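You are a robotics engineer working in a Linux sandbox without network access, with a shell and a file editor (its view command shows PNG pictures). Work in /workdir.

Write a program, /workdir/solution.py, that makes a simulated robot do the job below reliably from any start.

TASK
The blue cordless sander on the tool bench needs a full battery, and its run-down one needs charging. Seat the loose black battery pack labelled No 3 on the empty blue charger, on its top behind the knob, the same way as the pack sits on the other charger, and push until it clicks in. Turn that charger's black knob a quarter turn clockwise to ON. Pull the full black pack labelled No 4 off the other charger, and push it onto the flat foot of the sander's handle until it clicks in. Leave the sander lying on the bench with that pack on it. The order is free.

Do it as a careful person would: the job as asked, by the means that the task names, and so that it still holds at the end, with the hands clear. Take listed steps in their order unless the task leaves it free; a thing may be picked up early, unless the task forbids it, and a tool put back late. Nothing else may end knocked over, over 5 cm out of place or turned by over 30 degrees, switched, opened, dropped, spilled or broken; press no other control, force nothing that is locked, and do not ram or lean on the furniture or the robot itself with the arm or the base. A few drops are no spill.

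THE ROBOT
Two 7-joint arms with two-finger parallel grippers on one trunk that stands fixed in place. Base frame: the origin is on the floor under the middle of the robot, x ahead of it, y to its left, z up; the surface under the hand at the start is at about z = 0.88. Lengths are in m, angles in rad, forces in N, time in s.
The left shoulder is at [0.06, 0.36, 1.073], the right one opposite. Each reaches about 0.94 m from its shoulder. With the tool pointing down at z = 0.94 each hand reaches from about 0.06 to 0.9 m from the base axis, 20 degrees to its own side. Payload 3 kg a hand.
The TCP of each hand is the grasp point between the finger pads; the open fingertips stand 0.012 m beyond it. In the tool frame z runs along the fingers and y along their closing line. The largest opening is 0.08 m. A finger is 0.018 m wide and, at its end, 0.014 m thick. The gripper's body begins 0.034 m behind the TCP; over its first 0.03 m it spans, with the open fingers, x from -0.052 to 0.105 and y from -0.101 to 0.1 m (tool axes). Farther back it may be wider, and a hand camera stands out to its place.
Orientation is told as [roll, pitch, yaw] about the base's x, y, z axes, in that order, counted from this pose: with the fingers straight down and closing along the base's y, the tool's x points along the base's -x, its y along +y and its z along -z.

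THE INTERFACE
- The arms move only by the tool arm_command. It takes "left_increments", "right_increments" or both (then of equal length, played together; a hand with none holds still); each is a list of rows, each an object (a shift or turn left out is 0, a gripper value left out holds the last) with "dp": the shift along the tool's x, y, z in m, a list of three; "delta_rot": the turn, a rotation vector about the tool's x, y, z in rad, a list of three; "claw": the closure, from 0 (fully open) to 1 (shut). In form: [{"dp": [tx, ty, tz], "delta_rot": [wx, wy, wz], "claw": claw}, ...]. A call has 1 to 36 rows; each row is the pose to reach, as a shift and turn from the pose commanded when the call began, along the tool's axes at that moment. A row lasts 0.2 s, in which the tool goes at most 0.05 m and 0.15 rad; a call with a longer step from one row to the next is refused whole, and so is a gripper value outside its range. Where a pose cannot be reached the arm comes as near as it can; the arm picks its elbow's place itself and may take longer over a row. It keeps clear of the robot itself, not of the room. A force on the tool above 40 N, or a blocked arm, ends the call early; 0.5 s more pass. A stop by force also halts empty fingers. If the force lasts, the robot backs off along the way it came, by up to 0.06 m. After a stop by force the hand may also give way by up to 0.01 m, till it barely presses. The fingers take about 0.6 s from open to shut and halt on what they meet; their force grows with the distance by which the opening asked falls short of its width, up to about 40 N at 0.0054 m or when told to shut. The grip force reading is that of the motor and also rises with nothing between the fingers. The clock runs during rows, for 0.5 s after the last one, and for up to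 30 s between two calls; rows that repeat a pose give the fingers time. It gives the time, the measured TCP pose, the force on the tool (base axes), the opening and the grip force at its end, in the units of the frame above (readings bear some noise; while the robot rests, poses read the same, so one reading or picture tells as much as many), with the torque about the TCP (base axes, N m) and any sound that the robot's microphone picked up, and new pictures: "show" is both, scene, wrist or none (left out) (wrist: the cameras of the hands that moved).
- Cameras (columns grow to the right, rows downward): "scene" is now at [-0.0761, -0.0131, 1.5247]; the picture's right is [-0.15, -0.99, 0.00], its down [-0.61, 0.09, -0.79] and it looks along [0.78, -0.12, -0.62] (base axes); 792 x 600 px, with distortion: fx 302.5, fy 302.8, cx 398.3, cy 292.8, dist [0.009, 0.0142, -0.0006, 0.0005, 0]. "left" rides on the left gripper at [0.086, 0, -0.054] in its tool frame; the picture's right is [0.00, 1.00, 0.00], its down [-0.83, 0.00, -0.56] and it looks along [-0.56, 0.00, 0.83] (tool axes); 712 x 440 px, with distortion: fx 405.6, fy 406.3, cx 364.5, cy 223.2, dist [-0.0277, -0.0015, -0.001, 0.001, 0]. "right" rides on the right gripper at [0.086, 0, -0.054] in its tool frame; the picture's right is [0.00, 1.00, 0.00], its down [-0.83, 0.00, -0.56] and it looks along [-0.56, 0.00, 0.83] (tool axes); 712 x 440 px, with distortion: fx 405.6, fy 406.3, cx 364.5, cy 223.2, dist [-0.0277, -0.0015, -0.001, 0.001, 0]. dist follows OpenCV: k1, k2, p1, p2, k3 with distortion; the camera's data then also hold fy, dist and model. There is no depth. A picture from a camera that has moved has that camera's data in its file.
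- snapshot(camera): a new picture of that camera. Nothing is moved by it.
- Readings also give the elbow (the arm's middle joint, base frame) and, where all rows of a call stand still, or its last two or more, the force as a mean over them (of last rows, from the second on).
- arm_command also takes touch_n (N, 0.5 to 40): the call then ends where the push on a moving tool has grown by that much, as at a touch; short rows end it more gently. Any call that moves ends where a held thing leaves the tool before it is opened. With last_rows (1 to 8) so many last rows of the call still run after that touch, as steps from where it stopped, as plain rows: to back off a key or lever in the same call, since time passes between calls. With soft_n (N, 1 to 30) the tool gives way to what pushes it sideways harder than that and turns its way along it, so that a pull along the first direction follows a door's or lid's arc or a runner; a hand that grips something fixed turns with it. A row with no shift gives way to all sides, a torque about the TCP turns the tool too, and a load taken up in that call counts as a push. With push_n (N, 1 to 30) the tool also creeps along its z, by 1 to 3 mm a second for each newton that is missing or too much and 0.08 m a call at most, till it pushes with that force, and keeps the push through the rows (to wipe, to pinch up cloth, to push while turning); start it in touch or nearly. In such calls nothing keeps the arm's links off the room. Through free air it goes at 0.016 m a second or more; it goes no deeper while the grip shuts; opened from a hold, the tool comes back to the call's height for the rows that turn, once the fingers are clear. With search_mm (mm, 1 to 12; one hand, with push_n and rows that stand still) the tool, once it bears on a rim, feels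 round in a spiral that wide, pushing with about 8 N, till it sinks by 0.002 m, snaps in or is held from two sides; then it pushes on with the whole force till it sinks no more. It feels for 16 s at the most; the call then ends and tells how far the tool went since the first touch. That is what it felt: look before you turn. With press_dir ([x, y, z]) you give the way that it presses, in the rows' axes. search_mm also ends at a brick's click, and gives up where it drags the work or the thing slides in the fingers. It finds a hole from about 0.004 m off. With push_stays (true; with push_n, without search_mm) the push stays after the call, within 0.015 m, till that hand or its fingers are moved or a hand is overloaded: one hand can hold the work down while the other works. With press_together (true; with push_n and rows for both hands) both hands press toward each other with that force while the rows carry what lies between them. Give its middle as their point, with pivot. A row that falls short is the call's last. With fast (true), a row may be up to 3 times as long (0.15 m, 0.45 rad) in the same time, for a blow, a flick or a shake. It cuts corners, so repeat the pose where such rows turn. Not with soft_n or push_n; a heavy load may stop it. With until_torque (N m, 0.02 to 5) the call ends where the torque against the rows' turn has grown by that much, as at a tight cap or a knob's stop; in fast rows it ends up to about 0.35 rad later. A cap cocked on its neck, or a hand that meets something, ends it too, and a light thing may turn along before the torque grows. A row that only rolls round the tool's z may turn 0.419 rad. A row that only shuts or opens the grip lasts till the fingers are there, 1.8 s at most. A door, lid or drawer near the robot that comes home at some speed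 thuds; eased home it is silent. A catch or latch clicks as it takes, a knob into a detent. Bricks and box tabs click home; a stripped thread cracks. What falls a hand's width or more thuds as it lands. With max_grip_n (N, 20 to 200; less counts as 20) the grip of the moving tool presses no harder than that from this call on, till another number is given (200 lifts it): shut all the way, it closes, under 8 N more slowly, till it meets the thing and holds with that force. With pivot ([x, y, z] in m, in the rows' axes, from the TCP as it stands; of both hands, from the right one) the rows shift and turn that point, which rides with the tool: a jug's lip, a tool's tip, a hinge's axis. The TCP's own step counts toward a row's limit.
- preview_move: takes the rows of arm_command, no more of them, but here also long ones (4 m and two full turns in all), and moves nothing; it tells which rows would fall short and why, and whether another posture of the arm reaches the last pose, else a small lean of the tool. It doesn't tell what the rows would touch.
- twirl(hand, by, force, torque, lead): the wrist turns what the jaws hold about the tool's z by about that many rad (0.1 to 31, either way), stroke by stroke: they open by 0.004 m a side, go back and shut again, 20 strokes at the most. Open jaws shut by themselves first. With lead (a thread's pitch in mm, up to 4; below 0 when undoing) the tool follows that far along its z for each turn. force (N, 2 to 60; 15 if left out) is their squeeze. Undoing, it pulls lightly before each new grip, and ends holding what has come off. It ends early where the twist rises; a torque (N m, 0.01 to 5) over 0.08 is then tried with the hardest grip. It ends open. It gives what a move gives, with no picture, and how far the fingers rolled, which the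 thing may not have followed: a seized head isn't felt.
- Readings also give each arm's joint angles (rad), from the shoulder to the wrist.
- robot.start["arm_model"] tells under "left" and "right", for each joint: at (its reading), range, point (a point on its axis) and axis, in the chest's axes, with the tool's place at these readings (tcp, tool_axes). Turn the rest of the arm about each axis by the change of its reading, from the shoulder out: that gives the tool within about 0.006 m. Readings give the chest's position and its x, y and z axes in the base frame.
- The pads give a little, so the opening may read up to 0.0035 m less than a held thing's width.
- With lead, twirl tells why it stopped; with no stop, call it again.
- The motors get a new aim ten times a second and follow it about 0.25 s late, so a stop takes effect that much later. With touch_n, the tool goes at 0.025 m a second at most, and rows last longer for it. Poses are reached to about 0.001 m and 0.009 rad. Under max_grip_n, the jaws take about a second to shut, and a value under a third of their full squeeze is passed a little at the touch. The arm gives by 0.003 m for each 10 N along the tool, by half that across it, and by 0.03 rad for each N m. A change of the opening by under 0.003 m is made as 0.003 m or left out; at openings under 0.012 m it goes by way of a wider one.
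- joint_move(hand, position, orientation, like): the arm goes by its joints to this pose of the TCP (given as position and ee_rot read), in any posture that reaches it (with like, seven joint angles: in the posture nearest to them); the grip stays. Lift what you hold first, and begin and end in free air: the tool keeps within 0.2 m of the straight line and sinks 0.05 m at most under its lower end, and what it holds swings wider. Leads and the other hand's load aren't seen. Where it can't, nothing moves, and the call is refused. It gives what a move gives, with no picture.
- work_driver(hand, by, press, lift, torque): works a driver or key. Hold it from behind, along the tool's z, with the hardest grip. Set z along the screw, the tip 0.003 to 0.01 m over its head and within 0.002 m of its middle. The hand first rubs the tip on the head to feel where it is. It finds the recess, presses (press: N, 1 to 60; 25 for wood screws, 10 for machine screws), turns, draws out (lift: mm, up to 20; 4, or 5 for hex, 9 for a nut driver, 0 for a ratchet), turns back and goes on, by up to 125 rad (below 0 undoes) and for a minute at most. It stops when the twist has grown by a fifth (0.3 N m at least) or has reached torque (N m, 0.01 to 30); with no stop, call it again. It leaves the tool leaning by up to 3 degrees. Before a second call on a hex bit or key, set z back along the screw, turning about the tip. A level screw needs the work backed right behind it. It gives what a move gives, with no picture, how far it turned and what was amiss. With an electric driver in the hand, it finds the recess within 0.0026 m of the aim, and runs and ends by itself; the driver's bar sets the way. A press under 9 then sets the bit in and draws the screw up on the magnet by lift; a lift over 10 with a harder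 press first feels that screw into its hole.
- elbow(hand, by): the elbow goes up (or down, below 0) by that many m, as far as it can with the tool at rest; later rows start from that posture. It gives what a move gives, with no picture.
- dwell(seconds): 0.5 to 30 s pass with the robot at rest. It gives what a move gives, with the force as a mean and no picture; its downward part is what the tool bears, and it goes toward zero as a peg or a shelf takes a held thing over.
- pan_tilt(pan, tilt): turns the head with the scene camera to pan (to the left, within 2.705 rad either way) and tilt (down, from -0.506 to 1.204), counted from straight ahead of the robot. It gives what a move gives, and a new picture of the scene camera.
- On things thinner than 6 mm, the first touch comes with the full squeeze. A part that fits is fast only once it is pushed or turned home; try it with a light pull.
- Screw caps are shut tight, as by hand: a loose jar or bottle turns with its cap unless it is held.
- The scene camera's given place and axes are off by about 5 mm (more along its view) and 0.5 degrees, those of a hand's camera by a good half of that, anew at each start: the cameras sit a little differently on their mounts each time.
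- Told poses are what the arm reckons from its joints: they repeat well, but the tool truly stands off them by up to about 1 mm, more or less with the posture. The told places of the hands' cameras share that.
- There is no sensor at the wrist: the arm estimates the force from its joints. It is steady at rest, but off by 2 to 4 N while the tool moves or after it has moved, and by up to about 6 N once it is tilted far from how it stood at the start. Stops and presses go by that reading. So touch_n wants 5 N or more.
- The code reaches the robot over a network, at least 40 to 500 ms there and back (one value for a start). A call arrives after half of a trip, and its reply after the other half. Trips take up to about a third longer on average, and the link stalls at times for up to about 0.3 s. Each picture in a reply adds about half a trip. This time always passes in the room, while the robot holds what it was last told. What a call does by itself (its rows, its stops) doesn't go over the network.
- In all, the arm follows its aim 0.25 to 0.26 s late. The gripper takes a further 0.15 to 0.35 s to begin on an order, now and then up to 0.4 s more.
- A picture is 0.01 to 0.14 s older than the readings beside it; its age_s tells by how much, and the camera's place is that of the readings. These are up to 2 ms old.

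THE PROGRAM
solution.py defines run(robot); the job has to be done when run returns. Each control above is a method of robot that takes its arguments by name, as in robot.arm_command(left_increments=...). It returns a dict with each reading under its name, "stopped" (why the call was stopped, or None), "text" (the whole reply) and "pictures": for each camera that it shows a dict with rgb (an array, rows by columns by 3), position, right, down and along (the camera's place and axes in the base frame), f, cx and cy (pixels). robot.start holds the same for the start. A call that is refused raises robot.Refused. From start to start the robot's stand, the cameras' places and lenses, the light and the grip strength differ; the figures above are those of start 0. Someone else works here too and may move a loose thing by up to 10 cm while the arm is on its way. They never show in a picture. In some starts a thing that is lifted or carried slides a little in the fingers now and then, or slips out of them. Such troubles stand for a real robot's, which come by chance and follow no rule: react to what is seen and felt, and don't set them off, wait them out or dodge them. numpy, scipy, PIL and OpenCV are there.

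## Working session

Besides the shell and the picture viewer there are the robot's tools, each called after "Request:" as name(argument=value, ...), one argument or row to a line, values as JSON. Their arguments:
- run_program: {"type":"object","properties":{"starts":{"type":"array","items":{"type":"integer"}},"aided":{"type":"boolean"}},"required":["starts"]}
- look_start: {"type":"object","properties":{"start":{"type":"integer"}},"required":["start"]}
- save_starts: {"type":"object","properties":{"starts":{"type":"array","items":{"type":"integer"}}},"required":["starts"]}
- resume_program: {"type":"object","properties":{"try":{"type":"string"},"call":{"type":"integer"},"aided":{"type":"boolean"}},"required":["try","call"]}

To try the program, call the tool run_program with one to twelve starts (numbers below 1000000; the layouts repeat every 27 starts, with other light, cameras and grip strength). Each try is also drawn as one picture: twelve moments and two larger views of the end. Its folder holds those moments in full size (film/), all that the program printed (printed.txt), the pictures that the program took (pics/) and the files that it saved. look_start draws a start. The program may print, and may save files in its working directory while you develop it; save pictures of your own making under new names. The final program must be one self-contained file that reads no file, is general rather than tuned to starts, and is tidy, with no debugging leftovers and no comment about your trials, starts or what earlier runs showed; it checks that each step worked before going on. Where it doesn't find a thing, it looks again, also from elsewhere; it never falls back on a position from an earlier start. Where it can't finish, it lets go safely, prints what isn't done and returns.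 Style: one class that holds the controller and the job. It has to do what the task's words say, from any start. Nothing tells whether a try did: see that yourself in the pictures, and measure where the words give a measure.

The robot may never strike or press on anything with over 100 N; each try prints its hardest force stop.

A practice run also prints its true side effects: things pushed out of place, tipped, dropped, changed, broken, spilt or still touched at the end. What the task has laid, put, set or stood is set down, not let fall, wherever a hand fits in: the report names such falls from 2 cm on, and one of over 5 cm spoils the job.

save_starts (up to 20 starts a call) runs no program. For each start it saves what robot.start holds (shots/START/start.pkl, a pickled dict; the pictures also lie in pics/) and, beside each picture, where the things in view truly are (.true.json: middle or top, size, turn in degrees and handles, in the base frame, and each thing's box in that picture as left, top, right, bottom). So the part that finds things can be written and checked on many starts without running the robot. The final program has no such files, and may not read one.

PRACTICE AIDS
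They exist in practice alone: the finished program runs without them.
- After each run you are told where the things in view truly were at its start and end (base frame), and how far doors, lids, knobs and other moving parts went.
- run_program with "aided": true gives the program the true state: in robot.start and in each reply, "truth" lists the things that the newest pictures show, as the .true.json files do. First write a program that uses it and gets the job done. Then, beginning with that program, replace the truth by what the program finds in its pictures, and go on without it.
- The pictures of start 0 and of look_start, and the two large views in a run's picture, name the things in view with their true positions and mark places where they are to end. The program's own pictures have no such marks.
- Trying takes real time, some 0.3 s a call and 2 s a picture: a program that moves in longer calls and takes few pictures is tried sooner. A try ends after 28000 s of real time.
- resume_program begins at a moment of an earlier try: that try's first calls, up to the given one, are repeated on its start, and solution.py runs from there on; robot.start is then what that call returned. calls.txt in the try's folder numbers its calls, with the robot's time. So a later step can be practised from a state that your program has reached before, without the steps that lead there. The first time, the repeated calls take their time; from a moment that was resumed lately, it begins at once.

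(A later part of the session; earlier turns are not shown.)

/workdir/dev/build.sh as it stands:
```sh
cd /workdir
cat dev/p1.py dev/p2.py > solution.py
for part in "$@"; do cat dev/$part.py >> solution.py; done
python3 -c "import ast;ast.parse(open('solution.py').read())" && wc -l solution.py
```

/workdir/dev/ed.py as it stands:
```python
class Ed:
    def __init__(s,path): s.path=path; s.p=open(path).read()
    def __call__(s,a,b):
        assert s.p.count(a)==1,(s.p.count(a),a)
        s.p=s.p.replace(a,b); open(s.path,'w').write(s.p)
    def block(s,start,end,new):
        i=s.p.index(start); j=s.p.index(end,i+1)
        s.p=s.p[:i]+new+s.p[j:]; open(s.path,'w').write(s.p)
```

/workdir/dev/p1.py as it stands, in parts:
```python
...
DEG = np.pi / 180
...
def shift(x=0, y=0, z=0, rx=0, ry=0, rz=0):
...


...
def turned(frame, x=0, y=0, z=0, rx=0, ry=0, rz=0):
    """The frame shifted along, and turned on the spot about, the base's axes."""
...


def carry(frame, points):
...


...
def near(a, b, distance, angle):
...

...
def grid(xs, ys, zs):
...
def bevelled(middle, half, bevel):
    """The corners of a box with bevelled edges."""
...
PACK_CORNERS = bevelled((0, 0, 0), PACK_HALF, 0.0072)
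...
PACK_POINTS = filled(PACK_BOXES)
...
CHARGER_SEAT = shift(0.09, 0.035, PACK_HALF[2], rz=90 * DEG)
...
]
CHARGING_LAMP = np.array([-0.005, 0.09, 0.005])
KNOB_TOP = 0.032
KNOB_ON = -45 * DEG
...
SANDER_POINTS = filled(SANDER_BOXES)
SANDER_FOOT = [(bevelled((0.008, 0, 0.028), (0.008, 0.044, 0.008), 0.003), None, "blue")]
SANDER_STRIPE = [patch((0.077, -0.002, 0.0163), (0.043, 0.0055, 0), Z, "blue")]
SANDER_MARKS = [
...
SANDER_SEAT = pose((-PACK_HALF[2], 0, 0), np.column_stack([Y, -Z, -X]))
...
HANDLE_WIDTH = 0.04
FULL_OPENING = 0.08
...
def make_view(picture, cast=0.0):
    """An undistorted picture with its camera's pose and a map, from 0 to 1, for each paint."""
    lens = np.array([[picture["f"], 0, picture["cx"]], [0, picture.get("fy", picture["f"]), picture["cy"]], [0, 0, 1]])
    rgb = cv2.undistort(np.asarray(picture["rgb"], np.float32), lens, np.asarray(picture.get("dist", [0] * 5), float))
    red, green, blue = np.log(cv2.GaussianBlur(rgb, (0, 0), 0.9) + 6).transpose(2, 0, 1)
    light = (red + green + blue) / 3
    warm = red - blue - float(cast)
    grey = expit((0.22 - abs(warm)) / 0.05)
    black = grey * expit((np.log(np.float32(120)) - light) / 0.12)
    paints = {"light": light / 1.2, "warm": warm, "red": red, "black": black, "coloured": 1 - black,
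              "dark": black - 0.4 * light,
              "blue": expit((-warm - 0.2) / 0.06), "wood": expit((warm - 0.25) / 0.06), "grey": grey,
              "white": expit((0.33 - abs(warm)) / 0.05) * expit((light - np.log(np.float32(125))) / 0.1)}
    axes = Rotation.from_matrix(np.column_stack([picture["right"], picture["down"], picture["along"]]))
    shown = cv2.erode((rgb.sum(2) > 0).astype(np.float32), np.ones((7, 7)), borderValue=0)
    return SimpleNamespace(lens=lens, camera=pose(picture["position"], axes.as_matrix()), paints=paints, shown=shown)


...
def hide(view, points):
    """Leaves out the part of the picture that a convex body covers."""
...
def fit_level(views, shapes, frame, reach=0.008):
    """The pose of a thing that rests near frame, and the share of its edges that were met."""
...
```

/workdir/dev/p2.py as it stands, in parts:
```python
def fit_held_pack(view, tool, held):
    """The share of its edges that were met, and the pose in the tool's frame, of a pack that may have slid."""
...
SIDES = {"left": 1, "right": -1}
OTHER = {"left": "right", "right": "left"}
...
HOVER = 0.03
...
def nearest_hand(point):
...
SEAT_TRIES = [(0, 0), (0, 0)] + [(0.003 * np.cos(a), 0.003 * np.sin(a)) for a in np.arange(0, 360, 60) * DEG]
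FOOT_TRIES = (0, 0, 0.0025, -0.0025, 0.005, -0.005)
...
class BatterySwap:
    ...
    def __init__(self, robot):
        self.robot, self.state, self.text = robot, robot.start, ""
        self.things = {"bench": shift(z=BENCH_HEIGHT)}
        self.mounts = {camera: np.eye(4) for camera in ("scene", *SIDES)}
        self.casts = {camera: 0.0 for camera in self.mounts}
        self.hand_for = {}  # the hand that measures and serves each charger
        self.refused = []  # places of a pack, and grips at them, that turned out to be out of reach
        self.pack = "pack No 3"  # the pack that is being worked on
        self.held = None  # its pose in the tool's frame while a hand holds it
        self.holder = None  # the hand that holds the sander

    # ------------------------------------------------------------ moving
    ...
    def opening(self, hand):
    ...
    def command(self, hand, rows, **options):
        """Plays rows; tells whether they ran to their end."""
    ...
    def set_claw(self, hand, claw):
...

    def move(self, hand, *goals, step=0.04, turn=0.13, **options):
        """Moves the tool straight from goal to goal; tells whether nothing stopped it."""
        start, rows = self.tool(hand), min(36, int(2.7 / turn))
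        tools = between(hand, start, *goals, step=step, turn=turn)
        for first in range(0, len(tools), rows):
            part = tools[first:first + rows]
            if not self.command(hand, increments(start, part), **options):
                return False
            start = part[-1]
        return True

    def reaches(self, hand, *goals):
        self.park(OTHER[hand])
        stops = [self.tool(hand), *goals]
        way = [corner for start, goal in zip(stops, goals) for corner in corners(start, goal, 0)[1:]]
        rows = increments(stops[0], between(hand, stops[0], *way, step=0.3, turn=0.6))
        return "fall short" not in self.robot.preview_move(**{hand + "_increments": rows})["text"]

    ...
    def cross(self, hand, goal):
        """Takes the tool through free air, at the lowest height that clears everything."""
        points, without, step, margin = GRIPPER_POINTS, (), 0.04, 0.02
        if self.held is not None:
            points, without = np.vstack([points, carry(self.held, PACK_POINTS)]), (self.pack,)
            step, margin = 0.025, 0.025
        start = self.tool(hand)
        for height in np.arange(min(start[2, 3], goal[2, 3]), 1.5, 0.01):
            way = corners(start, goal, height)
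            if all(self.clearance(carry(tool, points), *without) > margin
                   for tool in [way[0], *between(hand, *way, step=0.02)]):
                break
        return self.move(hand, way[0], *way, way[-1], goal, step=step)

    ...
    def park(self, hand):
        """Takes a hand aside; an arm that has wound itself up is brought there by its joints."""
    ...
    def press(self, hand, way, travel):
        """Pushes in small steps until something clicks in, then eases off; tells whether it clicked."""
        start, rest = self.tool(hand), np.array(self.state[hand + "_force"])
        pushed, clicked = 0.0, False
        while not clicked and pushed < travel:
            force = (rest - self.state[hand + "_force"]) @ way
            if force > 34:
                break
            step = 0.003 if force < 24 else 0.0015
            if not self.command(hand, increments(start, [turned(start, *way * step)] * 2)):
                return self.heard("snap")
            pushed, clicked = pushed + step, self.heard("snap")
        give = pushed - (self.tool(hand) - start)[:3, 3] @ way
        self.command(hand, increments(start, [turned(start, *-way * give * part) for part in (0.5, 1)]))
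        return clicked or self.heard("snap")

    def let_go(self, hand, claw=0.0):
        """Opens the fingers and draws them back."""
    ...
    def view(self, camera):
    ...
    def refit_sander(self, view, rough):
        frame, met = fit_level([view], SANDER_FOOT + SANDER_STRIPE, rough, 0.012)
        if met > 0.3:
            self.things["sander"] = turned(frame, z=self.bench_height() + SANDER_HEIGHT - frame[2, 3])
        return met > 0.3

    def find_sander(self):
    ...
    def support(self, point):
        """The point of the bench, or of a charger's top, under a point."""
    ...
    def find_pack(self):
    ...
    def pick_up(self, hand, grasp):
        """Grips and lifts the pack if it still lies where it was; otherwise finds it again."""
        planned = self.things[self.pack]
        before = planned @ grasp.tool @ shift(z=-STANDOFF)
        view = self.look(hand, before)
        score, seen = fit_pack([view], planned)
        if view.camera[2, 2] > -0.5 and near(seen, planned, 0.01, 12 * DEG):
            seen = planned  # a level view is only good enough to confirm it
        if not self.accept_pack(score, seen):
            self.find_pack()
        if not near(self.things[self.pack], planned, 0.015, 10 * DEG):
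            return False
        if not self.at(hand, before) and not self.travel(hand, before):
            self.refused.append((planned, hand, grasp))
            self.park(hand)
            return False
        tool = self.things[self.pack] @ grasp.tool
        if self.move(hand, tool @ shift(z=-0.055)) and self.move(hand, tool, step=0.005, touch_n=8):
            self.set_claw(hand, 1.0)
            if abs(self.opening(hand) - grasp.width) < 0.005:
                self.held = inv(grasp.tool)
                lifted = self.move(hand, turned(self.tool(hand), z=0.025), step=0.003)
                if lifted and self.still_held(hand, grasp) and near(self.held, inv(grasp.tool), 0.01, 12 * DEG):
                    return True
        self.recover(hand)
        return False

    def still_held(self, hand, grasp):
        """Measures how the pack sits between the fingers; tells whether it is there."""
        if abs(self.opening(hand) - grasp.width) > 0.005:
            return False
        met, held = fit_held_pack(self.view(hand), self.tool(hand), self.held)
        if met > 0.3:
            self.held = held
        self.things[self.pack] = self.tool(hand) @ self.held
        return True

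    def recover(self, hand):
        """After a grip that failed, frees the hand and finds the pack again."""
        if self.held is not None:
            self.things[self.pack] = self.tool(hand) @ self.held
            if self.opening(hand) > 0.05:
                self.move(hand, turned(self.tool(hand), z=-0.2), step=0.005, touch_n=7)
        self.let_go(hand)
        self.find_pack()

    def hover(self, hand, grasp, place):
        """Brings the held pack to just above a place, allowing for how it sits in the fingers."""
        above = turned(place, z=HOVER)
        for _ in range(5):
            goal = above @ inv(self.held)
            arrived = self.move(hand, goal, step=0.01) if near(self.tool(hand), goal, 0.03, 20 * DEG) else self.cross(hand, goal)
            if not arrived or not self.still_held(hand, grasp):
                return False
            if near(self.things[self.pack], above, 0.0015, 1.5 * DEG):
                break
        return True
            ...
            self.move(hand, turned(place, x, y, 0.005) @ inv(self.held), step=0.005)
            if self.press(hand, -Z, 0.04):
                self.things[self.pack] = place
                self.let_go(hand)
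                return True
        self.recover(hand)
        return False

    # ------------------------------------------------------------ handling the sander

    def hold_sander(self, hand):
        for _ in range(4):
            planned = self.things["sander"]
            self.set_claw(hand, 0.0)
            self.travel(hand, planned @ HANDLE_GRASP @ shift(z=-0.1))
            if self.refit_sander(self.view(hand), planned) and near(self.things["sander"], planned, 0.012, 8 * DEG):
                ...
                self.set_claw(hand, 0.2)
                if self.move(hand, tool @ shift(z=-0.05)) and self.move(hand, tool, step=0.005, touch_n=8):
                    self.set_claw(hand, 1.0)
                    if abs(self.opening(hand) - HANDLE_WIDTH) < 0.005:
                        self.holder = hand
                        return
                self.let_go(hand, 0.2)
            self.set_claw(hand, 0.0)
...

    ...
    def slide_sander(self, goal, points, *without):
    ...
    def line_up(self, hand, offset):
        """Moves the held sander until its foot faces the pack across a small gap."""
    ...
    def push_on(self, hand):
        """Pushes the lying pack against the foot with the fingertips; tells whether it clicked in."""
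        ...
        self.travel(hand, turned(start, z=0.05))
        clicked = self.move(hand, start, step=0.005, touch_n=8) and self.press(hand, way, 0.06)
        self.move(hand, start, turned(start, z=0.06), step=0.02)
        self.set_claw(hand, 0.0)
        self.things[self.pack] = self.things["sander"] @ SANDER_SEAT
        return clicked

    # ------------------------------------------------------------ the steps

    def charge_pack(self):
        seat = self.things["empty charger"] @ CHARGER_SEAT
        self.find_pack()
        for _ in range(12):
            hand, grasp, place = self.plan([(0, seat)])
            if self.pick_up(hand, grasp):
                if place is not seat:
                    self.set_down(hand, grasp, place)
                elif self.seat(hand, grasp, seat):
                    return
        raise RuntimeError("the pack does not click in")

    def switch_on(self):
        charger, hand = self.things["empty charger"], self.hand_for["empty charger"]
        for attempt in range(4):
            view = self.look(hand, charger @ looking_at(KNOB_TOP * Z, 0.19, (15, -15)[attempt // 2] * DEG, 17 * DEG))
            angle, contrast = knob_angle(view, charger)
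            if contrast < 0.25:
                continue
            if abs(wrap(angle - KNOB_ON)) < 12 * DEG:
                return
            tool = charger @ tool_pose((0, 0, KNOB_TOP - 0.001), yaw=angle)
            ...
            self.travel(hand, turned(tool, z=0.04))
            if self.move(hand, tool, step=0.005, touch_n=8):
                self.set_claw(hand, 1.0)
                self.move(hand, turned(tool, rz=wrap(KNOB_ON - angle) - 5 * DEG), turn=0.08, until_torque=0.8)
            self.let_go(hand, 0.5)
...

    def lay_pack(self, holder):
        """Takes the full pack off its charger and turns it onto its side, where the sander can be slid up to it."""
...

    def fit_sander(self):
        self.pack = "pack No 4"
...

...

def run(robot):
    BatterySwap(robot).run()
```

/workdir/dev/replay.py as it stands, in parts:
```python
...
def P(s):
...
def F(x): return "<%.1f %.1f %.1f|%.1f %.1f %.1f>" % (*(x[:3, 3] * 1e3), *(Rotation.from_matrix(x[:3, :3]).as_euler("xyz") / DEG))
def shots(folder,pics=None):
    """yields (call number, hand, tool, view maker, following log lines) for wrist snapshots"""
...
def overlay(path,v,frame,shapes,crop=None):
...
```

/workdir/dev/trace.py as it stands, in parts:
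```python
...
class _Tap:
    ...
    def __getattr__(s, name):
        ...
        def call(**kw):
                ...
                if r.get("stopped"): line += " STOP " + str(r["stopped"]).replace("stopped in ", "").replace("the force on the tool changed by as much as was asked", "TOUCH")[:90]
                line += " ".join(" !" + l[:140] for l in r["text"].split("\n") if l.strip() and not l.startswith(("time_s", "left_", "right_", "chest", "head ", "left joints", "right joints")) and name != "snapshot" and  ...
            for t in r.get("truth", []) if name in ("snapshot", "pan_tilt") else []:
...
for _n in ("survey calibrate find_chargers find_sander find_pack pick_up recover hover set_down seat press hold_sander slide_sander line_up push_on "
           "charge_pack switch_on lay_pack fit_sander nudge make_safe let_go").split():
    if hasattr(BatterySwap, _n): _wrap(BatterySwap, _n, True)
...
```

View /workdir/pics/m.png

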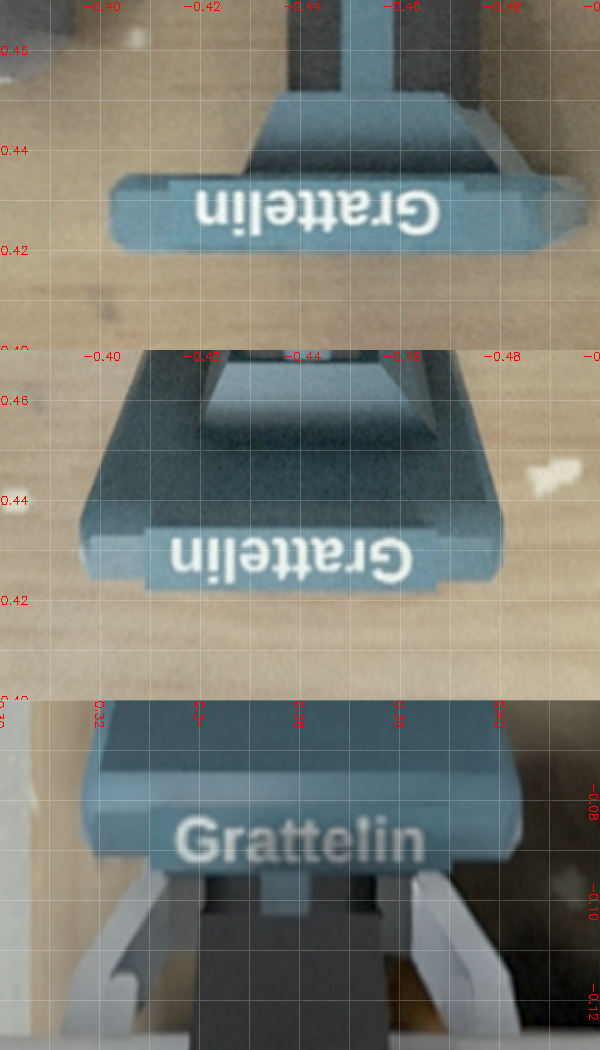

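View /workdir/pics/n.png

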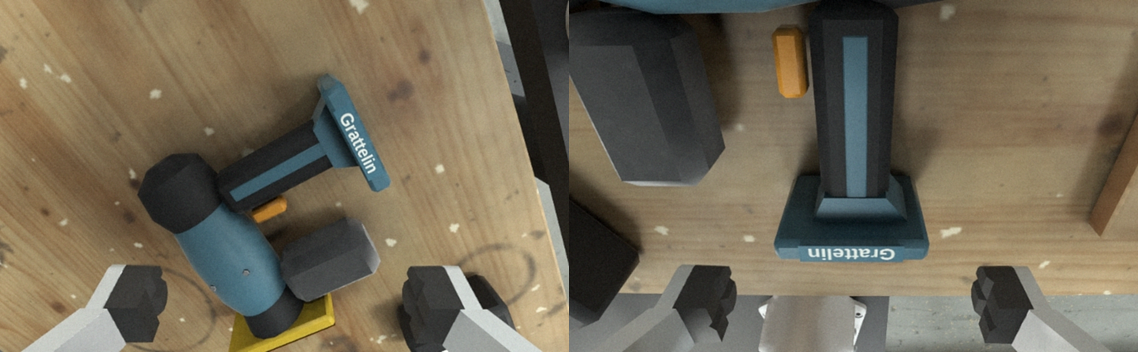

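```bash
cd /workdir; cat > dev/t8.py <<'E'
from replay import *
from PIL import Image
ims=[]
def foot(b,pl):
    c=bevelled((0.008,0,0),(0.008,0.044,0.036),b)
    return [(np.vstack([c,grid((0.008-pl,0.008+pl),(-0.029,0.029),[0.036])]),None,'blue')]
for s in (0,1,2):
    k=0
    for n,f,tool,make,lines in shots('data/r14/s%d'%s):
        r=[l for l in lines[:4] if 'refit_sander' in l]
        if r and k<4:
            k+=1
            v=make(); sander=P(re.findall(r'<.*?>',r[0])[0]); gap='False' in r[0]
            if gap:
                pack=P(re.findall(r'<.*?>',[l for l in lines if 'accept_pack' in l][0])[0])
                hide(v,carry(pack,PACK_CORNERS))
            print(s,n,F(sander),re.findall(r'Tc\(.*?\)',lines[0]), F(inv(sander)@pack@inv(SANDER_SEAT)) if gap else '')
            for b,pl in ((0.003,0.005),(0.004,0.0065),(0.005,0.0065)):
                sh=foot(b,pl)+([] if gap else SANDER_STRIPE)
                fr,met=fit_level([v],sh,sander,0.012); print('    ',b,F(fr),round(met,2),F(inv(fr)@pack@inv(SANDER_SEAT)) if gap else '')
            if s<2 and k in(2,3): ims.append(overlay(f,v,fr,sh)[150:,156:556])
Image.fromarray(np.vstack([np.hstack(ims[:2]),np.hstack(ims[2:4])])).resize((1400,1015),Image.LANCZOS).save('pics/m.png')
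E
python3 dev/t8.py
```

```text
0 30 <417.5 -441.1 915.8|0.0 0.0 0.0> [] 
     0.003 <417.2 -441.3 916.3|0.0 0.0 0.1> 0.56 
     0.004 <417.2 -441.6 917.4|0.0 0.0 -0.0> 0.56 
     0.005 <417.1 -441.5 917.9|0.0 0.0 -0.2> 0.57 
0 163 <417.8 -440.7 915.8|0.0 0.0 -0.4> [] 
     0.003 <415.8 -440.5 915.3|0.0 0.0 -0.5> 0.56 
     0.004 <417.5 -440.5 915.6|0.0 0.0 -0.6> 0.66 
     0.005 <417.7 -440.6 915.8|0.0 0.0 -0.5> 0.65 
0 171 <407.2 -251.0 913.5|-0.1 -0.2 -60.3> ['Tc(406.7 -251 916 y-60 t90)'] <-30.6 -1.0 2.4|0.1 0.2 0.3>
     0.003 <406.1 -251.2 919.4|-0.1 -0.2 -59.9> 0.67 <-30.3 0.4 -3.5|0.1 0.2 -0.1>
     0.004 <405.7 -250.8 918.5|-0.1 -0.2 -59.4> 0.72 <-29.7 0.7 -2.6|0.1 0.2 -0.6>
     0.005 <405.3 -249.9 919.3|-0.1 -0.2 -59.8> 0.75 <-28.7 0.4 -3.4|0.1 0.2 -0.2>
0 173 <407.2 -251.0 913.5|-0.1 -0.2 -60.3> [] <-30.7 -1.0 2.4|0.1 0.2 0.3>
     0.003 <406.1 -251.4 919.4|-0.1 -0.2 -59.6> 0.7 <-30.5 0.5 -3.5|0.1 0.2 -0.4>
     0.004 <405.8 -250.9 918.7|-0.1 -0.2 -59.8> 0.68 <-29.8 0.4 -2.8|0.1 0.2 -0.2>
     0.005 <405.2 -249.8 919.6|-0.1 -0.2 -59.9> 0.75 <-28.7 0.3 -3.7|0.1 0.2 -0.1>
1 30 <416.3 -341.2 915.5|0.0 0.0 0.0> [] 
     0.003 <417.0 -341.7 916.5|0.0 0.0 0.1> 0.58 
     0.004 <416.9 -341.7 917.1|0.0 0.0 0.0> 0.59 
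     0.005 <416.9 -341.7 917.5|0.0 0.0 -0.0> 0.58 
1 125 <417.5 -341.1 915.5|0.0 0.0 -0.4> [] 
     0.003 <414.4 -340.8 913.9|0.0 0.0 -0.4> 0.57 
     0.004 <416.9 -340.7 914.8|0.0 0.0 -0.6> 0.62 
     0.005 <417.1 -340.8 915.0|0.0 0.0 -0.5> 0.64 
1 133 <360.2 -76.4 914.3|0.1 -0.1 -89.6> ['Tc(360 -80 916 y270 t90)'] <-30.8 -1.1 1.3|-0.1 0.1 -0.2>
     0.003 <359.0 -79.9 919.1|0.1 -0.1 -87.8> 0.71 <-34.2 1.2 -3.6|-0.1 0.1 -2.0>
     0.004 <359.5 -78.7 918.8|0.1 -0.1 -89.4> 0.76 <-33.1 -0.2 -3.2|-0.1 0.1 -0.4>
     0.005 <359.6 -77.8 919.4|0.1 -0.1 -89.8> 0.79 <-32.2 -0.6 -3.9|-0.1 0.1 0.0>
1 135 <360.2 -76.4 914.3|0.1 -0.1 -89.6> [] <-30.7 -0.8 1.3|-0.1 0.1 -0.1>
     0.003 <359.3 -79.9 919.1|0.1 -0.1 -88.5> 0.7 <-34.2 0.8 -3.5|-0.1 0.1 -1.2>
     0.004 <359.6 -78.7 918.7|0.1 -0.1 -89.4> 0.78 <-33.0 -0.1 -3.2|-0.1 0.1 -0.3>
     0.005 <359.7 -77.8 919.5|0.1 -0.1 -89.9> 0.83 <-32.1 -0.5 -3.9|-0.1 0.1 0.2>
2 30 <417.0 -391.0 915.3|0.0 0.0 0.1> [] 
     0.003 <416.9 -391.3 916.8|0.0 0.0 0.2> 0.57 
     0.004 <416.9 -391.3 917.5|0.0 0.0 0.0> 0.57 
     0.005 <416.8 -391.3 917.9|0.0 0.0 -0.1> 0.55 
2 136 <417.6 -390.5 915.3|0.0 0.0 -0.4> [] 
     0.003 <415.7 -390.2 915.2|0.0 0.0 -0.5> 0.58 
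     0.004 <417.2 -390.2 915.3|0.0 0.0 -0.6> 0.68 
     0.005 <417.4 -390.3 915.5|0.0 0.0 -0.5> 0.67 
2 144 <404.9 -201.7 914.0|-0.5 0.0 -59.8> ['Tc(405.7 -203 916 y-60 t90)'] <-28.5 0.6 1.3|0.5 0.0 -0.5>
     0.003 <405.5 -203.4 917.8|-0.5 0.0 -59.7> 0.68 <-30.3 1.0 -2.5|0.5 0.0 -0.6>
     0.004 <405.1 -202.7 917.2|-0.5 0.0 -59.6> 0.78 <-29.5 1.0 -1.9|0.5 0.0 -0.7>
     0.005 <404.6 -201.7 918.1|-0.5 0.0 -59.9> 0.8 <-28.3 0.8 -2.8|0.5 0.0 -0.4>
2 146 <404.9 -201.7 914.0|-0.5 0.0 -59.8> [] <-28.6 0.4 1.3|0.5 0.0 -0.7>
     0.003 <405.6 -203.9 917.4|-0.5 0.0 -59.4> 0.67 <-30.8 1.2 -2.1|0.5 0.0 -1.1>
     0.004 <405.3 -203.0 917.0|-0.5 0.0 -60.0> 0.76 <-29.9 0.6 -1.7|0.5 0.0 -0.5>
     0.005 <404.8 -202.1 917.9|-0.5 0.0 -60.2> 0.8 <-28.9 0.5 -2.5|0.5 0.0 -0.3>
```

View /workdir/pics/m.png

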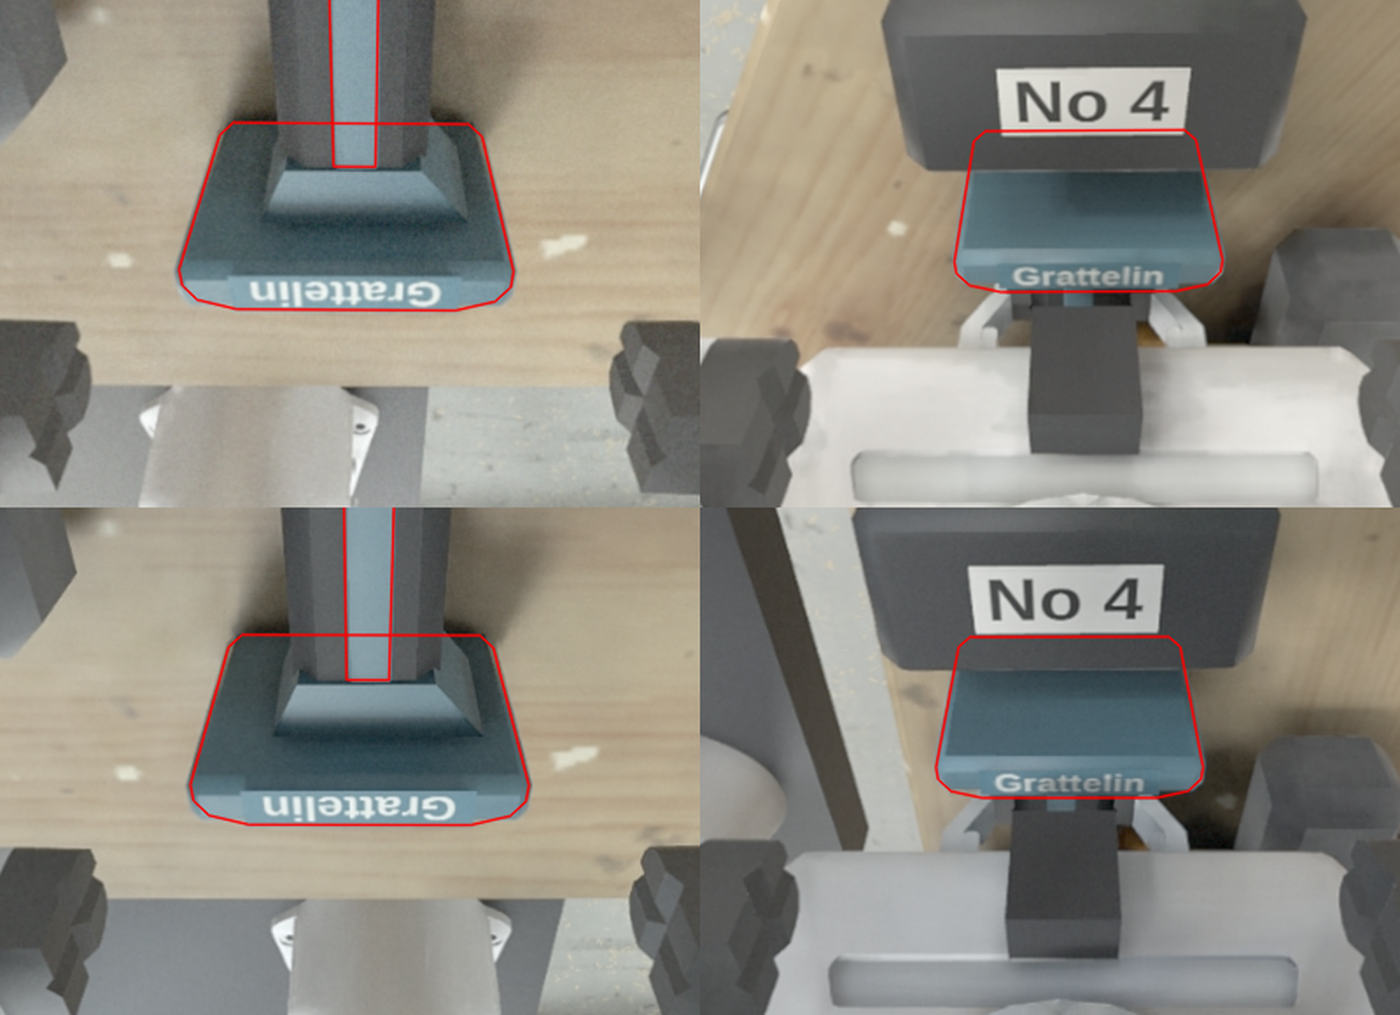

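```bash
cd /workdir; cp dev/p2.py dev/p2_r14.py; cp dev/p1.py dev/p1_r14.py; python3 - <<'E'
import sys; sys.path.insert(0,'dev')
from ed import Ed
e=Ed('dev/p1.py')
e('''SANDER_FOOT = [(bevelled((0.008, 0, 0.028), (0.008, 0.044, 0.008), 0.003), None, "blue")]
''','''SANDER_FOOT = [(np.vstack([bevelled((0.008, 0, 0), (0.008, 0.044, 0.036), 0.004),
                           grid((0.0015, 0.0145), (-0.029, 0.029), [0.036])]), None, "blue")]
''')
e('''CHARGING_LAMP = np.array([-0.005, 0.09, 0.005])
''','')
e('''"warm": warm, "red": red, ''','''"warm": warm, ''')

e=Ed('dev/p2.py')
e('''self.robot, self.state, self.text = robot, robot.start, ""''','''self.robot, self.state = robot, robot.start''')
e('''        self.held = None  # its pose in the tool's frame while a hand holds it
''','''        self.held = None  # its pose in the tool's frame while a hand holds it
        self.carrier = self.grasp = self.taken_from = None  # that hand, its grasp, and where it took the pack
''')
e('''    def move(self, hand, *goals''','''    def grips(self, hand, width):
        return abs(self.opening(hand) - width) < 0.005

    def grip(self, hand, width):
        """Closes the fingers up to a thing, then firmly; tells whether they hold something of its width."""
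        self.set_claw(hand, 1 - width / FULL_OPENING)
        return any(self.command(hand, [{"claw": 1.0}]) for _ in range(2)) and self.grips(hand, width)

    def move(self, hand, *goals''')
e('''    def reaches(self, hand, *goals):''','''    def feel_to(self, hand, goal):
        """Goes the last stretch to a pose slowly, halting at a touch; tells whether it got there."""
        for _ in range(2):
            self.move(hand, goal, step=0.005, touch_n=8)
            if near(self.tool(hand), goal, 0.004, 3 * DEG):
                return True
        return False

    def reaches(self, hand, *goals):''')
e('''        if self.held is not None:
            points, without = np.vstack''','''        if hand == self.carrier:
            points, without = np.vstack''')
e('''            if force > 34:
                break
            step = 0.003 if force < 24 else 0.0015
''','''            if force > 37:
                break
            step = 0.003 if force < 24 else 0.0015
''')
e('''        self.held = None
        if hand == self.holder:
''','''        if hand == self.carrier:
            self.carrier = None
        if hand == self.holder:
''')
e('''        frame, met = fit_level([view], SANDER_FOOT + SANDER_STRIPE, rough, 0.012)
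''','''        frame, met = fit_level([view], SANDER_FOOT + ([] if self.holder else SANDER_STRIPE), rough, 0.012)
''')
e.block('''        tool = self.things[self.pack] @ grasp.tool
        if self.move(hand, tool @ shift(z=-0.055))''','''    # ------------------------------------------------------------ handling the sander''','''        tool = self.things[self.pack] @ grasp.tool
        if self.move(hand, tool @ shift(z=-0.055)) and self.feel_to(hand, tool) and self.grip(hand, grasp.width):
            self.carrier, self.grasp, self.taken_from = hand, grasp, self.things[self.pack]
            self.held = inv(grasp.tool)
            lifted = self.move(hand, turned(self.tool(hand), z=0.025), step=0.003)
            if lifted and self.still_held() and near(self.held, inv(grasp.tool), 0.01, 12 * DEG):
                return True
        self.recover(hand)
        return False

    def still_held(self):
        """Measures how the pack sits between the fingers; tells whether it is there."""
        hand = self.carrier
        gripped = self.grips(hand, self.grasp.width)
        if gripped:
            met, held = fit_held_pack(self.view(hand), self.tool(hand), self.held)
            self.held = held if met > 0.3 else self.held
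        self.things[self.pack] = self.tool(hand) @ self.held
        return gripped

    def hover(self, place):
        """Brings the held pack to just above a place, allowing for how it sits in the fingers."""
        hand, above = self.carrier, turned(place, z=HOVER)
        for _ in range(5):
            goal = above @ inv(self.held)
            close = near(self.tool(hand), goal, 0.03, 20 * DEG)
            free = self.move(hand, goal, step=0.01) if close else self.cross(hand, goal)
            if not self.still_held() or not free:
                return False
            if near(self.things[self.pack], above, 0.0015, 1.5 * DEG):
                break
        return near(self.things[self.pack], above, 0.005, 4 * DEG)

    def lower(self):
        """Lets the held pack down until it rests, then lets go of it."""
        hand = self.carrier
        for attempt in range(3):
            pack = self.things[self.pack] = self.tool(hand) @ self.held
            height = carry(pack, PACK_CORNERS)[:, 2].min() - self.support(pack[:3, 3])[2]
            if not self.grips(hand, self.grasp.width) or attempt and height < 0.004:
                break
            self.move(hand, turned(self.tool(hand), z=-max(height, 0) - 0.02), step=0.002, touch_n=7)
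        self.let_go(hand)

    def put_back(self):
        """Frees the hand of the pack, where it took it if it can."""
        if self.still_held() and not near(self.things[self.pack], self.taken_from, 0.03, 12 * DEG):
            self.hover(self.taken_from)
        self.lower()

    def recover(self, hand):
        """After a step with the pack that failed, frees the hand and finds the pack again."""
        if self.carrier:
            self.put_back()
        else:
            self.let_go(hand)
        self.find_pack()

    def set_down(self, place):
        if self.hover(place):
            self.lower()
            self.things[self.pack] = place
        else:
            if self.grips(self.carrier, self.grasp.width):
                self.refused.append((place, self.carrier, self.grasp))
            self.recover(self.carrier)

    def seat(self, place):
        """Pushes the held pack onto the charger; tells whether it clicked in."""
        hand = self.carrier
        for x, y in SEAT_TRIES:
            if not self.hover(turned(place, x, y)):
                break
            self.move(hand, turned(place, x, y, 0.005) @ inv(self.held), step=0.005)
            if self.grips(hand, self.grasp.width) and self.press(hand, -Z, 0.04):
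                self.things[self.pack] = place
                self.let_go(hand)
                return True
        self.recover(hand)
        return False

''')
e('''                if self.move(hand, tool @ shift(z=-0.05)) and self.move(hand, tool, step=0.005, touch_n=8):
                    self.set_claw(hand, 1.0)
                    if abs(self.opening(hand) - HANDLE_WIDTH) < 0.005:
                        self.holder = hand
                        return
''','''                if self.move(hand, tool @ shift(z=-0.05)) and self.feel_to(hand, tool) and self.grip(hand, HANDLE_WIDTH):
                    self.holder = hand
                    return
''')
e('''        clicked = self.move(hand, start, step=0.005, touch_n=8) and self.press(hand, way, 0.06)
''','''        clicked = self.feel_to(hand, start) and self.press(hand, way, 0.06)
''')
e('''        self.things[self.pack] = self.things["sander"] @ SANDER_SEAT
        return clicked
''','''        self.things[self.pack] = self.things["sander"] @ SANDER_SEAT
        return clicked

    def join(self, hand):
        """Slides the held sander up to the lying pack, which this hand pushes on; tells whether it clicked in."""
        self.slide_sander(self.things[self.pack] @ inv(SANDER_SEAT) @ shift(x=0.03), SANDER_POINTS)
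        for offset in FOOT_TRIES:
            if not self.line_up(hand, offset):
                return False
            if self.push_on(hand):
                return True
        return False

    def return_sander(self, home, fitted):
        """Slides the held sander back to where it lay, and lets go of it."""
        hand = self.holder
        self.park(OTHER[hand])
        if fitted:
            self.slide_sander(home, np.vstack([SANDER_POINTS, carry(SANDER_SEAT, PACK_POINTS)]), self.pack)
            self.things[self.pack] = self.things["sander"] @ SANDER_SEAT
        else:
            self.slide_sander(self.things["sander"] @ shift(x=0.02), SANDER_POINTS)
            self.slide_sander(home, SANDER_POINTS)
        self.let_go(hand, 0.2)
        self.set_claw(hand, 0.0)
''')
e('''        seat = self.things["empty charger"] @ CHARGER_SEAT
        self.find_pack()
''','''        self.pack, seat = "pack No 3", self.things["empty charger"] @ CHARGER_SEAT
        self.find_pack()
''')
e('''                if place is not seat:
                    self.set_down(hand, grasp, place)
                elif self.seat(hand, grasp, seat):
''','''                if place is not seat:
                    self.set_down(place)
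                elif self.seat(seat):
''')
e('''            if self.move(hand, tool, step=0.005, touch_n=8):
                self.set_claw(hand, 1.0)
''','''            if self.feel_to(hand, tool):
                self.set_claw(hand, 1.0)
''')
e('''                self.set_down(hand, grasp, place)
        raise''','''                self.set_down(place)
        raise''')
e.block('''    def fit_sander(self):''','''def run(robot):''','''    def pack_on_sander(self):
        self.find_sander()
        self.find_pack()
        return near(self.things[self.pack], self.things["sander"] @ SANDER_SEAT, 0.008, 6 * DEG)

    def fit_sander(self):
        self.pack = "pack No 4"
        if self.pack_on_sander():
            return
        holder = nearest_hand(self.things["sander"][:3, 3])
        self.lay_pack(holder)
        self.hold_sander(holder)
        home, fitted = self.things["sander"], False
        try:
            fitted = self.join(OTHER[holder])
        finally:
            self.return_sander(home, fitted)
        if not self.pack_on_sander():
            raise RuntimeError("the pack does not hold on the sander")

    def free_hands(self):
        """Sets down what is held, opens the fingers and takes the hands aside."""
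        if self.carrier:
            self.put_back()
        if self.holder:
            self.let_go(self.holder, 0.2)
        for hand in sorted(SIDES, key=lambda hand: self.tool(hand)[2, 3]):
            self.park(hand)
            self.set_claw(hand, 0.0)

    def succeeds(self, step):
        try:
            step()
        except (RuntimeError, self.robot.Refused) as trouble:
            print(f"{step.__name__}: {trouble}")
            return False
        return True

    def achieve(self, step):
        """Tries a step a few times, each time anew with free hands; tells whether it is done."""
        for _ in range(4):
            if self.succeeds(step):
                return True
            self.succeeds(self.free_hands)
        return False

    def run(self):
        steps = {"pack No 3 onto the empty charger": self.charge_pack,
                 "that charger's knob to ON": self.switch_on,
                 "pack No 4 onto the sander": self.fit_sander}
        surveyed = self.achieve(self.survey)
        undone = [name for name, step in steps.items() if not (surveyed and self.achieve(step))]
        self.succeeds(self.free_hands)
        print("Not done: " + "; ".join(undone) if undone else "The job is done.")


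''')
e=Ed('dev/trace.py')
e('''not l.startswith(("time_s",''','''not l.startswith(("stops so far", "time_s",''')
e('''nudge make_safe let_go''','''join return_sander pack_on_sander put_back free_hands let_go''')
E
sh dev/build.sh trace; python3 -m pyflakes solution.py 2>&1 | head; grep -h -A14 ">press" runs/01[24]_start*/log.txt | grep -B1 snap | grep -o "F\[.*\] o" | tr '\n' ' '
```

```text
1263 solution.py
python3.13: No module named pyflakes
F[-2.4,-0.1,14.2] o F[-4.4,-1.0,21.6] o F[-6.0,-2.5,17.7] o F[-8.4,-3.6,22.3] o F[-4.2,-3.8,18.3] o F[-4.2,-4.1,22.6] o F[-4.0,-1.7,19.4] o F[-7.3,-4.9,24.2] o F[-5.1,-0.5,16.7] o F[-4.6,-1.3,20.3] o F[-3.7,1.4,8.5] o F[-6.4,2.3,13.8] o F[0.3,-0.6,0.2] o F[-4.1,1.1,13.9] o F[-4.6,1.8,17.0] o F[-1.8,0.2,18.8] o F[-2.9,-2.3,21.1] o 
```

```bash
cd /workdir; python3 - <<'E'
import sys; sys.path.insert(0,'dev')
from ed import Ed
e=Ed('dev/p2.py')
e.block('''    def fit_sander(self):''','''    def free_hands(self):''','''    def fit_sander(self):
        self.pack = "pack No 4"
        for _ in range(4):
            fitted = self.pack_on_sander()
            holder = nearest_hand(self.things["sander"][:3, 3])
            if self.home is not None and not near(self.things["sander"], self.home, 0.025, 10 * DEG):
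                self.hold_sander(holder)
            elif fitted:
                return
            else:
                self.lay_pack(holder)
                self.hold_sander(holder)
                self.home = self.things["sander"]
                fitted = self.join(OTHER[holder])
            self.return_sander(fitted)
        raise RuntimeError("the pack does not hold on the sander")

''')
e('''    def return_sander(self, home, fitted):''','''    def return_sander(self, fitted):''')
e('''self.slide_sander(home, np.vstack''','''self.slide_sander(self.home, np.vstack''')
e('''self.slide_sander(home, SANDER_POINTS)''','''self.slide_sander(self.home, SANDER_POINTS)''')
e('''        self.holder = None  # the hand that holds the sander
''','''        self.holder = None  # the hand that holds the sander
        self.home = None  # where the sander lay before it was slid
''')
e('''        for _ in range(4):
            if self.succeeds(step):''','''        for _ in range(3):
            if self.succeeds(step):''')
E
sh dev/build.sh trace
```

```text
1266 solution.py
```

Request:
run_program(
  starts=[0,1,2,3],
  aided=true,
)

```text
start 0: the program ran to its end; ended at 428 s after 191 calls; force stops 0; side effects: none; picture: runs/015_start0/film.png
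truly, at the start (base frame, m): right battery charger middle [0.75, -0.03, 1.055], turned -90.0 degrees; right battery charger switch middle [0.54, -0.065, 0.945], turned to 0.0 degrees (shut 0.0, open 90.0); left battery charger middle [0.75, 0.23, 1.055], turned -90.0 degrees; cordless sander middle [0.528, -0.39, 0.916], turned -90.0 degrees
truly, at the end (base frame, m): right battery charger middle [0.75, -0.03, 1.055], turned -90.0 degrees; right battery charger switch middle [0.54, -0.065, 0.945], turned to 90.0 degrees (shut 0.0, open 90.0); left battery charger middle [0.75, 0.23, 1.055], turned -90.0 degrees; cordless sander middle [0.531, -0.388, 0.916], turned -90.0 degrees; battery pack middle [0.388, -0.438, 0.916], turned -90.0 degrees; cordless sander trigger middle [0.524, -0.409, 0.916], slid to -0.0 (shut 0.0, open 0.006)
truly, parts that move: right battery charger switch turns from 0 (shut) to 90 (open) degrees: 0 at the start, 0 to 90 on the way, 90 at the end; cordless sander trigger slides from 0 (shut) to 6 (open) mm: -0 at the start, -0 to -0 on the way, -0 at the end; left battery charger switch turns from 0 (shut) to 90 (open) degrees: 90 at the start, 90 to 90 on the way, 90 at the end; drivers drawer slides from 0 (shut) to 337 (open) mm: 0 at the start, 0 to 0 on the way, 0 at the end; spanners drawer slides from 0 (shut) to 337 (open) mm: 0 at the start, 0 to 0 on the way, 0 at the end
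The job is done.

start 1: the program ran to its end; ended at 436 s after 216 calls; force stops 1, the hardest at 50 N; side effects: none; picture: runs/015_start1/film.png
truly, at the start (base frame, m): right battery charger middle [0.75, 0.07, 1.055], turned -90.0 degrees; right battery charger switch middle [0.54, 0.035, 0.945], turned to 0.0 degrees (shut 0.0, open 90.0); left battery charger middle [0.75, 0.33, 1.055], turned -90.0 degrees; cordless sander middle [0.528, -0.29, 0.916], turned -90.0 degrees
truly, at the end (base frame, m): right battery charger middle [0.75, 0.07, 1.055], turned -90.0 degrees; right battery charger switch middle [0.54, 0.035, 0.945], turned to 90.0 degrees (shut 0.0, open 90.0); left battery charger middle [0.75, 0.33, 1.055], turned -90.0 degrees; cordless sander middle [0.531, -0.292, 0.916], turned -91.0 degrees; battery pack middle [0.387, -0.339, 0.916], turned -91.0 degrees; left battery charger switch middle [0.54, 0.295, 0.945], turned to 90.0 degrees (shut 0.0, open 90.0); cordless sander trigger middle [0.524, -0.313, 0.916], slid to -0.0 (shut 0.0, open 0.006); reveal board middle [0.46, -0.73, 0.891], turned -88.0 degrees
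truly, parts that move: right battery charger switch turns from 0 (shut) to 90 (open) degrees: 0 at the start, 0 to 90 on the way, 90 at the end; left battery charger switch turns from 0 (shut) to 90 (open) degrees: 90 at the start, 90 to 90 on the way, 90 at the end; cordless sander trigger slides from 0 (shut) to 6 (open) mm: -0 at the start, -0 to -0 on the way, -0 at the end; drivers drawer slides from 0 (shut) to 337 (open) mm: 0 at the start, 0 to 0 on the way, 0 at the end; spanners drawer slides from 0 (shut) to 337 (open) mm: 0 at the start, 0 to 0 on the way, 0 at the end
fit_sander: no grip brings pack No 4 from where it lies to its place
fit_sander: no grip brings pack No 4 from where it lies to its place
fit_sander: no grip brings pack No 4 from where it lies to its place
Not done: pack No 4 onto the sander

start 2: the program ran to its end; ended at 376 s after 188 calls; force stops 0; side effects: none; picture: runs/015_start2/film.png
truly, at the start (base frame, m): right battery charger middle [0.75, 0.02, 1.055], turned -90.0 degrees; right battery charger switch middle [0.54, -0.015, 0.945], turned to 0.0 degrees (shut 0.0, open 90.0); left battery charger middle [0.75, 0.28, 1.055], turned -90.0 degrees; cordless sander middle [0.528, -0.34, 0.916], turned -90.0 degrees
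truly, at the end (base frame, m): right battery charger middle [0.75, 0.02, 1.055], turned -90.0 degrees; right battery charger switch middle [0.54, -0.015, 0.945], turned to 90.0 degrees (shut 0.0, open 90.0); left battery charger middle [0.75, 0.28, 1.055], turned -90.0 degrees; cordless sander middle [0.529, -0.341, 0.916], turned -91.0 degrees; battery pack middle [0.386, -0.39, 0.916], turned -91.0 degrees; cordless sander trigger middle [0.523, -0.362, 0.916], slid to -0.0 (shut 0.0, open 0.006)
truly, parts that move: right battery charger switch turns from 0 (shut) to 90 (open) degrees: 0 at the start, 0 to 90 on the way, 90 at the end; cordless sander trigger slides from 0 (shut) to 6 (open) mm: -0 at the start, -0 to -0 on the way, -0 at the end; left battery charger switch turns from 0 (shut) to 90 (open) degrees: 90 at the start, 90 to 90 on the way, 90 at the end; drivers drawer slides from 0 (shut) to 337 (open) mm: 0 at the start, 0 to 0 on the way, 0 at the end; spanners drawer slides from 0 (shut) to 337 (open) mm: 0 at the start, 0 to 0 on the way, 0 at the end
The job is done.

start 3: the program ran to its end; ended at 476 s after 217 calls; force stops 0; side effects: none; picture: runs/015_start3/film.png
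truly, at the start (base frame, m): right battery charger middle [0.75, -0.03, 1.055], turned -90.0 degrees; right battery charger switch middle [0.54, -0.065, 0.945], turned to 0.0 degrees (shut 0.0, open 90.0); left battery charger middle [0.75, 0.23, 1.055], turned -90.0 degrees; cordless sander middle [0.528, -0.39, 0.916], turned -90.0 degrees
truly, at the end (base frame, m): right battery charger middle [0.75, -0.03, 1.055], turned -90.0 degrees; right battery charger switch middle [0.54, -0.065, 0.945], turned to 90.0 degrees (shut 0.0, open 90.0); left battery charger middle [0.75, 0.23, 1.055], turned -90.0 degrees; cordless sander middle [0.526, -0.391, 0.916], turned -90.0 degrees; battery pack middle [0.383, -0.441, 0.916], turned -90.0 degrees; cordless sander trigger middle [0.52, -0.412, 0.916], slid to -0.0 (shut 0.0, open 0.006)
truly, parts that move: right battery charger switch turns from 0 (shut) to 90 (open) degrees: 0 at the start, 0 to 90 on the way, 90 at the end; cordless sander trigger slides from 0 (shut) to 6 (open) mm: -0 at the start, -0 to -0 on the way, -0 at the end; left battery charger switch turns from 0 (shut) to 90 (open) degrees: 90 at the start, 90 to 90 on the way, 90 at the end; drivers drawer slides from 0 (shut) to 337 (open) mm: 0 at the start, 0 to 0 on the way, 0 at the end; spanners drawer slides from 0 (shut) to 337 (open) mm: 0 at the start, 0 to 0 on the way, 0 at the end
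fit_sander: no grip brings pack No 4 from where it lies to its place
fit_sander: no grip brings pack No 4 from where it lies to its place
fit_sander: no grip brings pack No 4 from where it lies to its place
Not done: pack No 4 onto the sander
```

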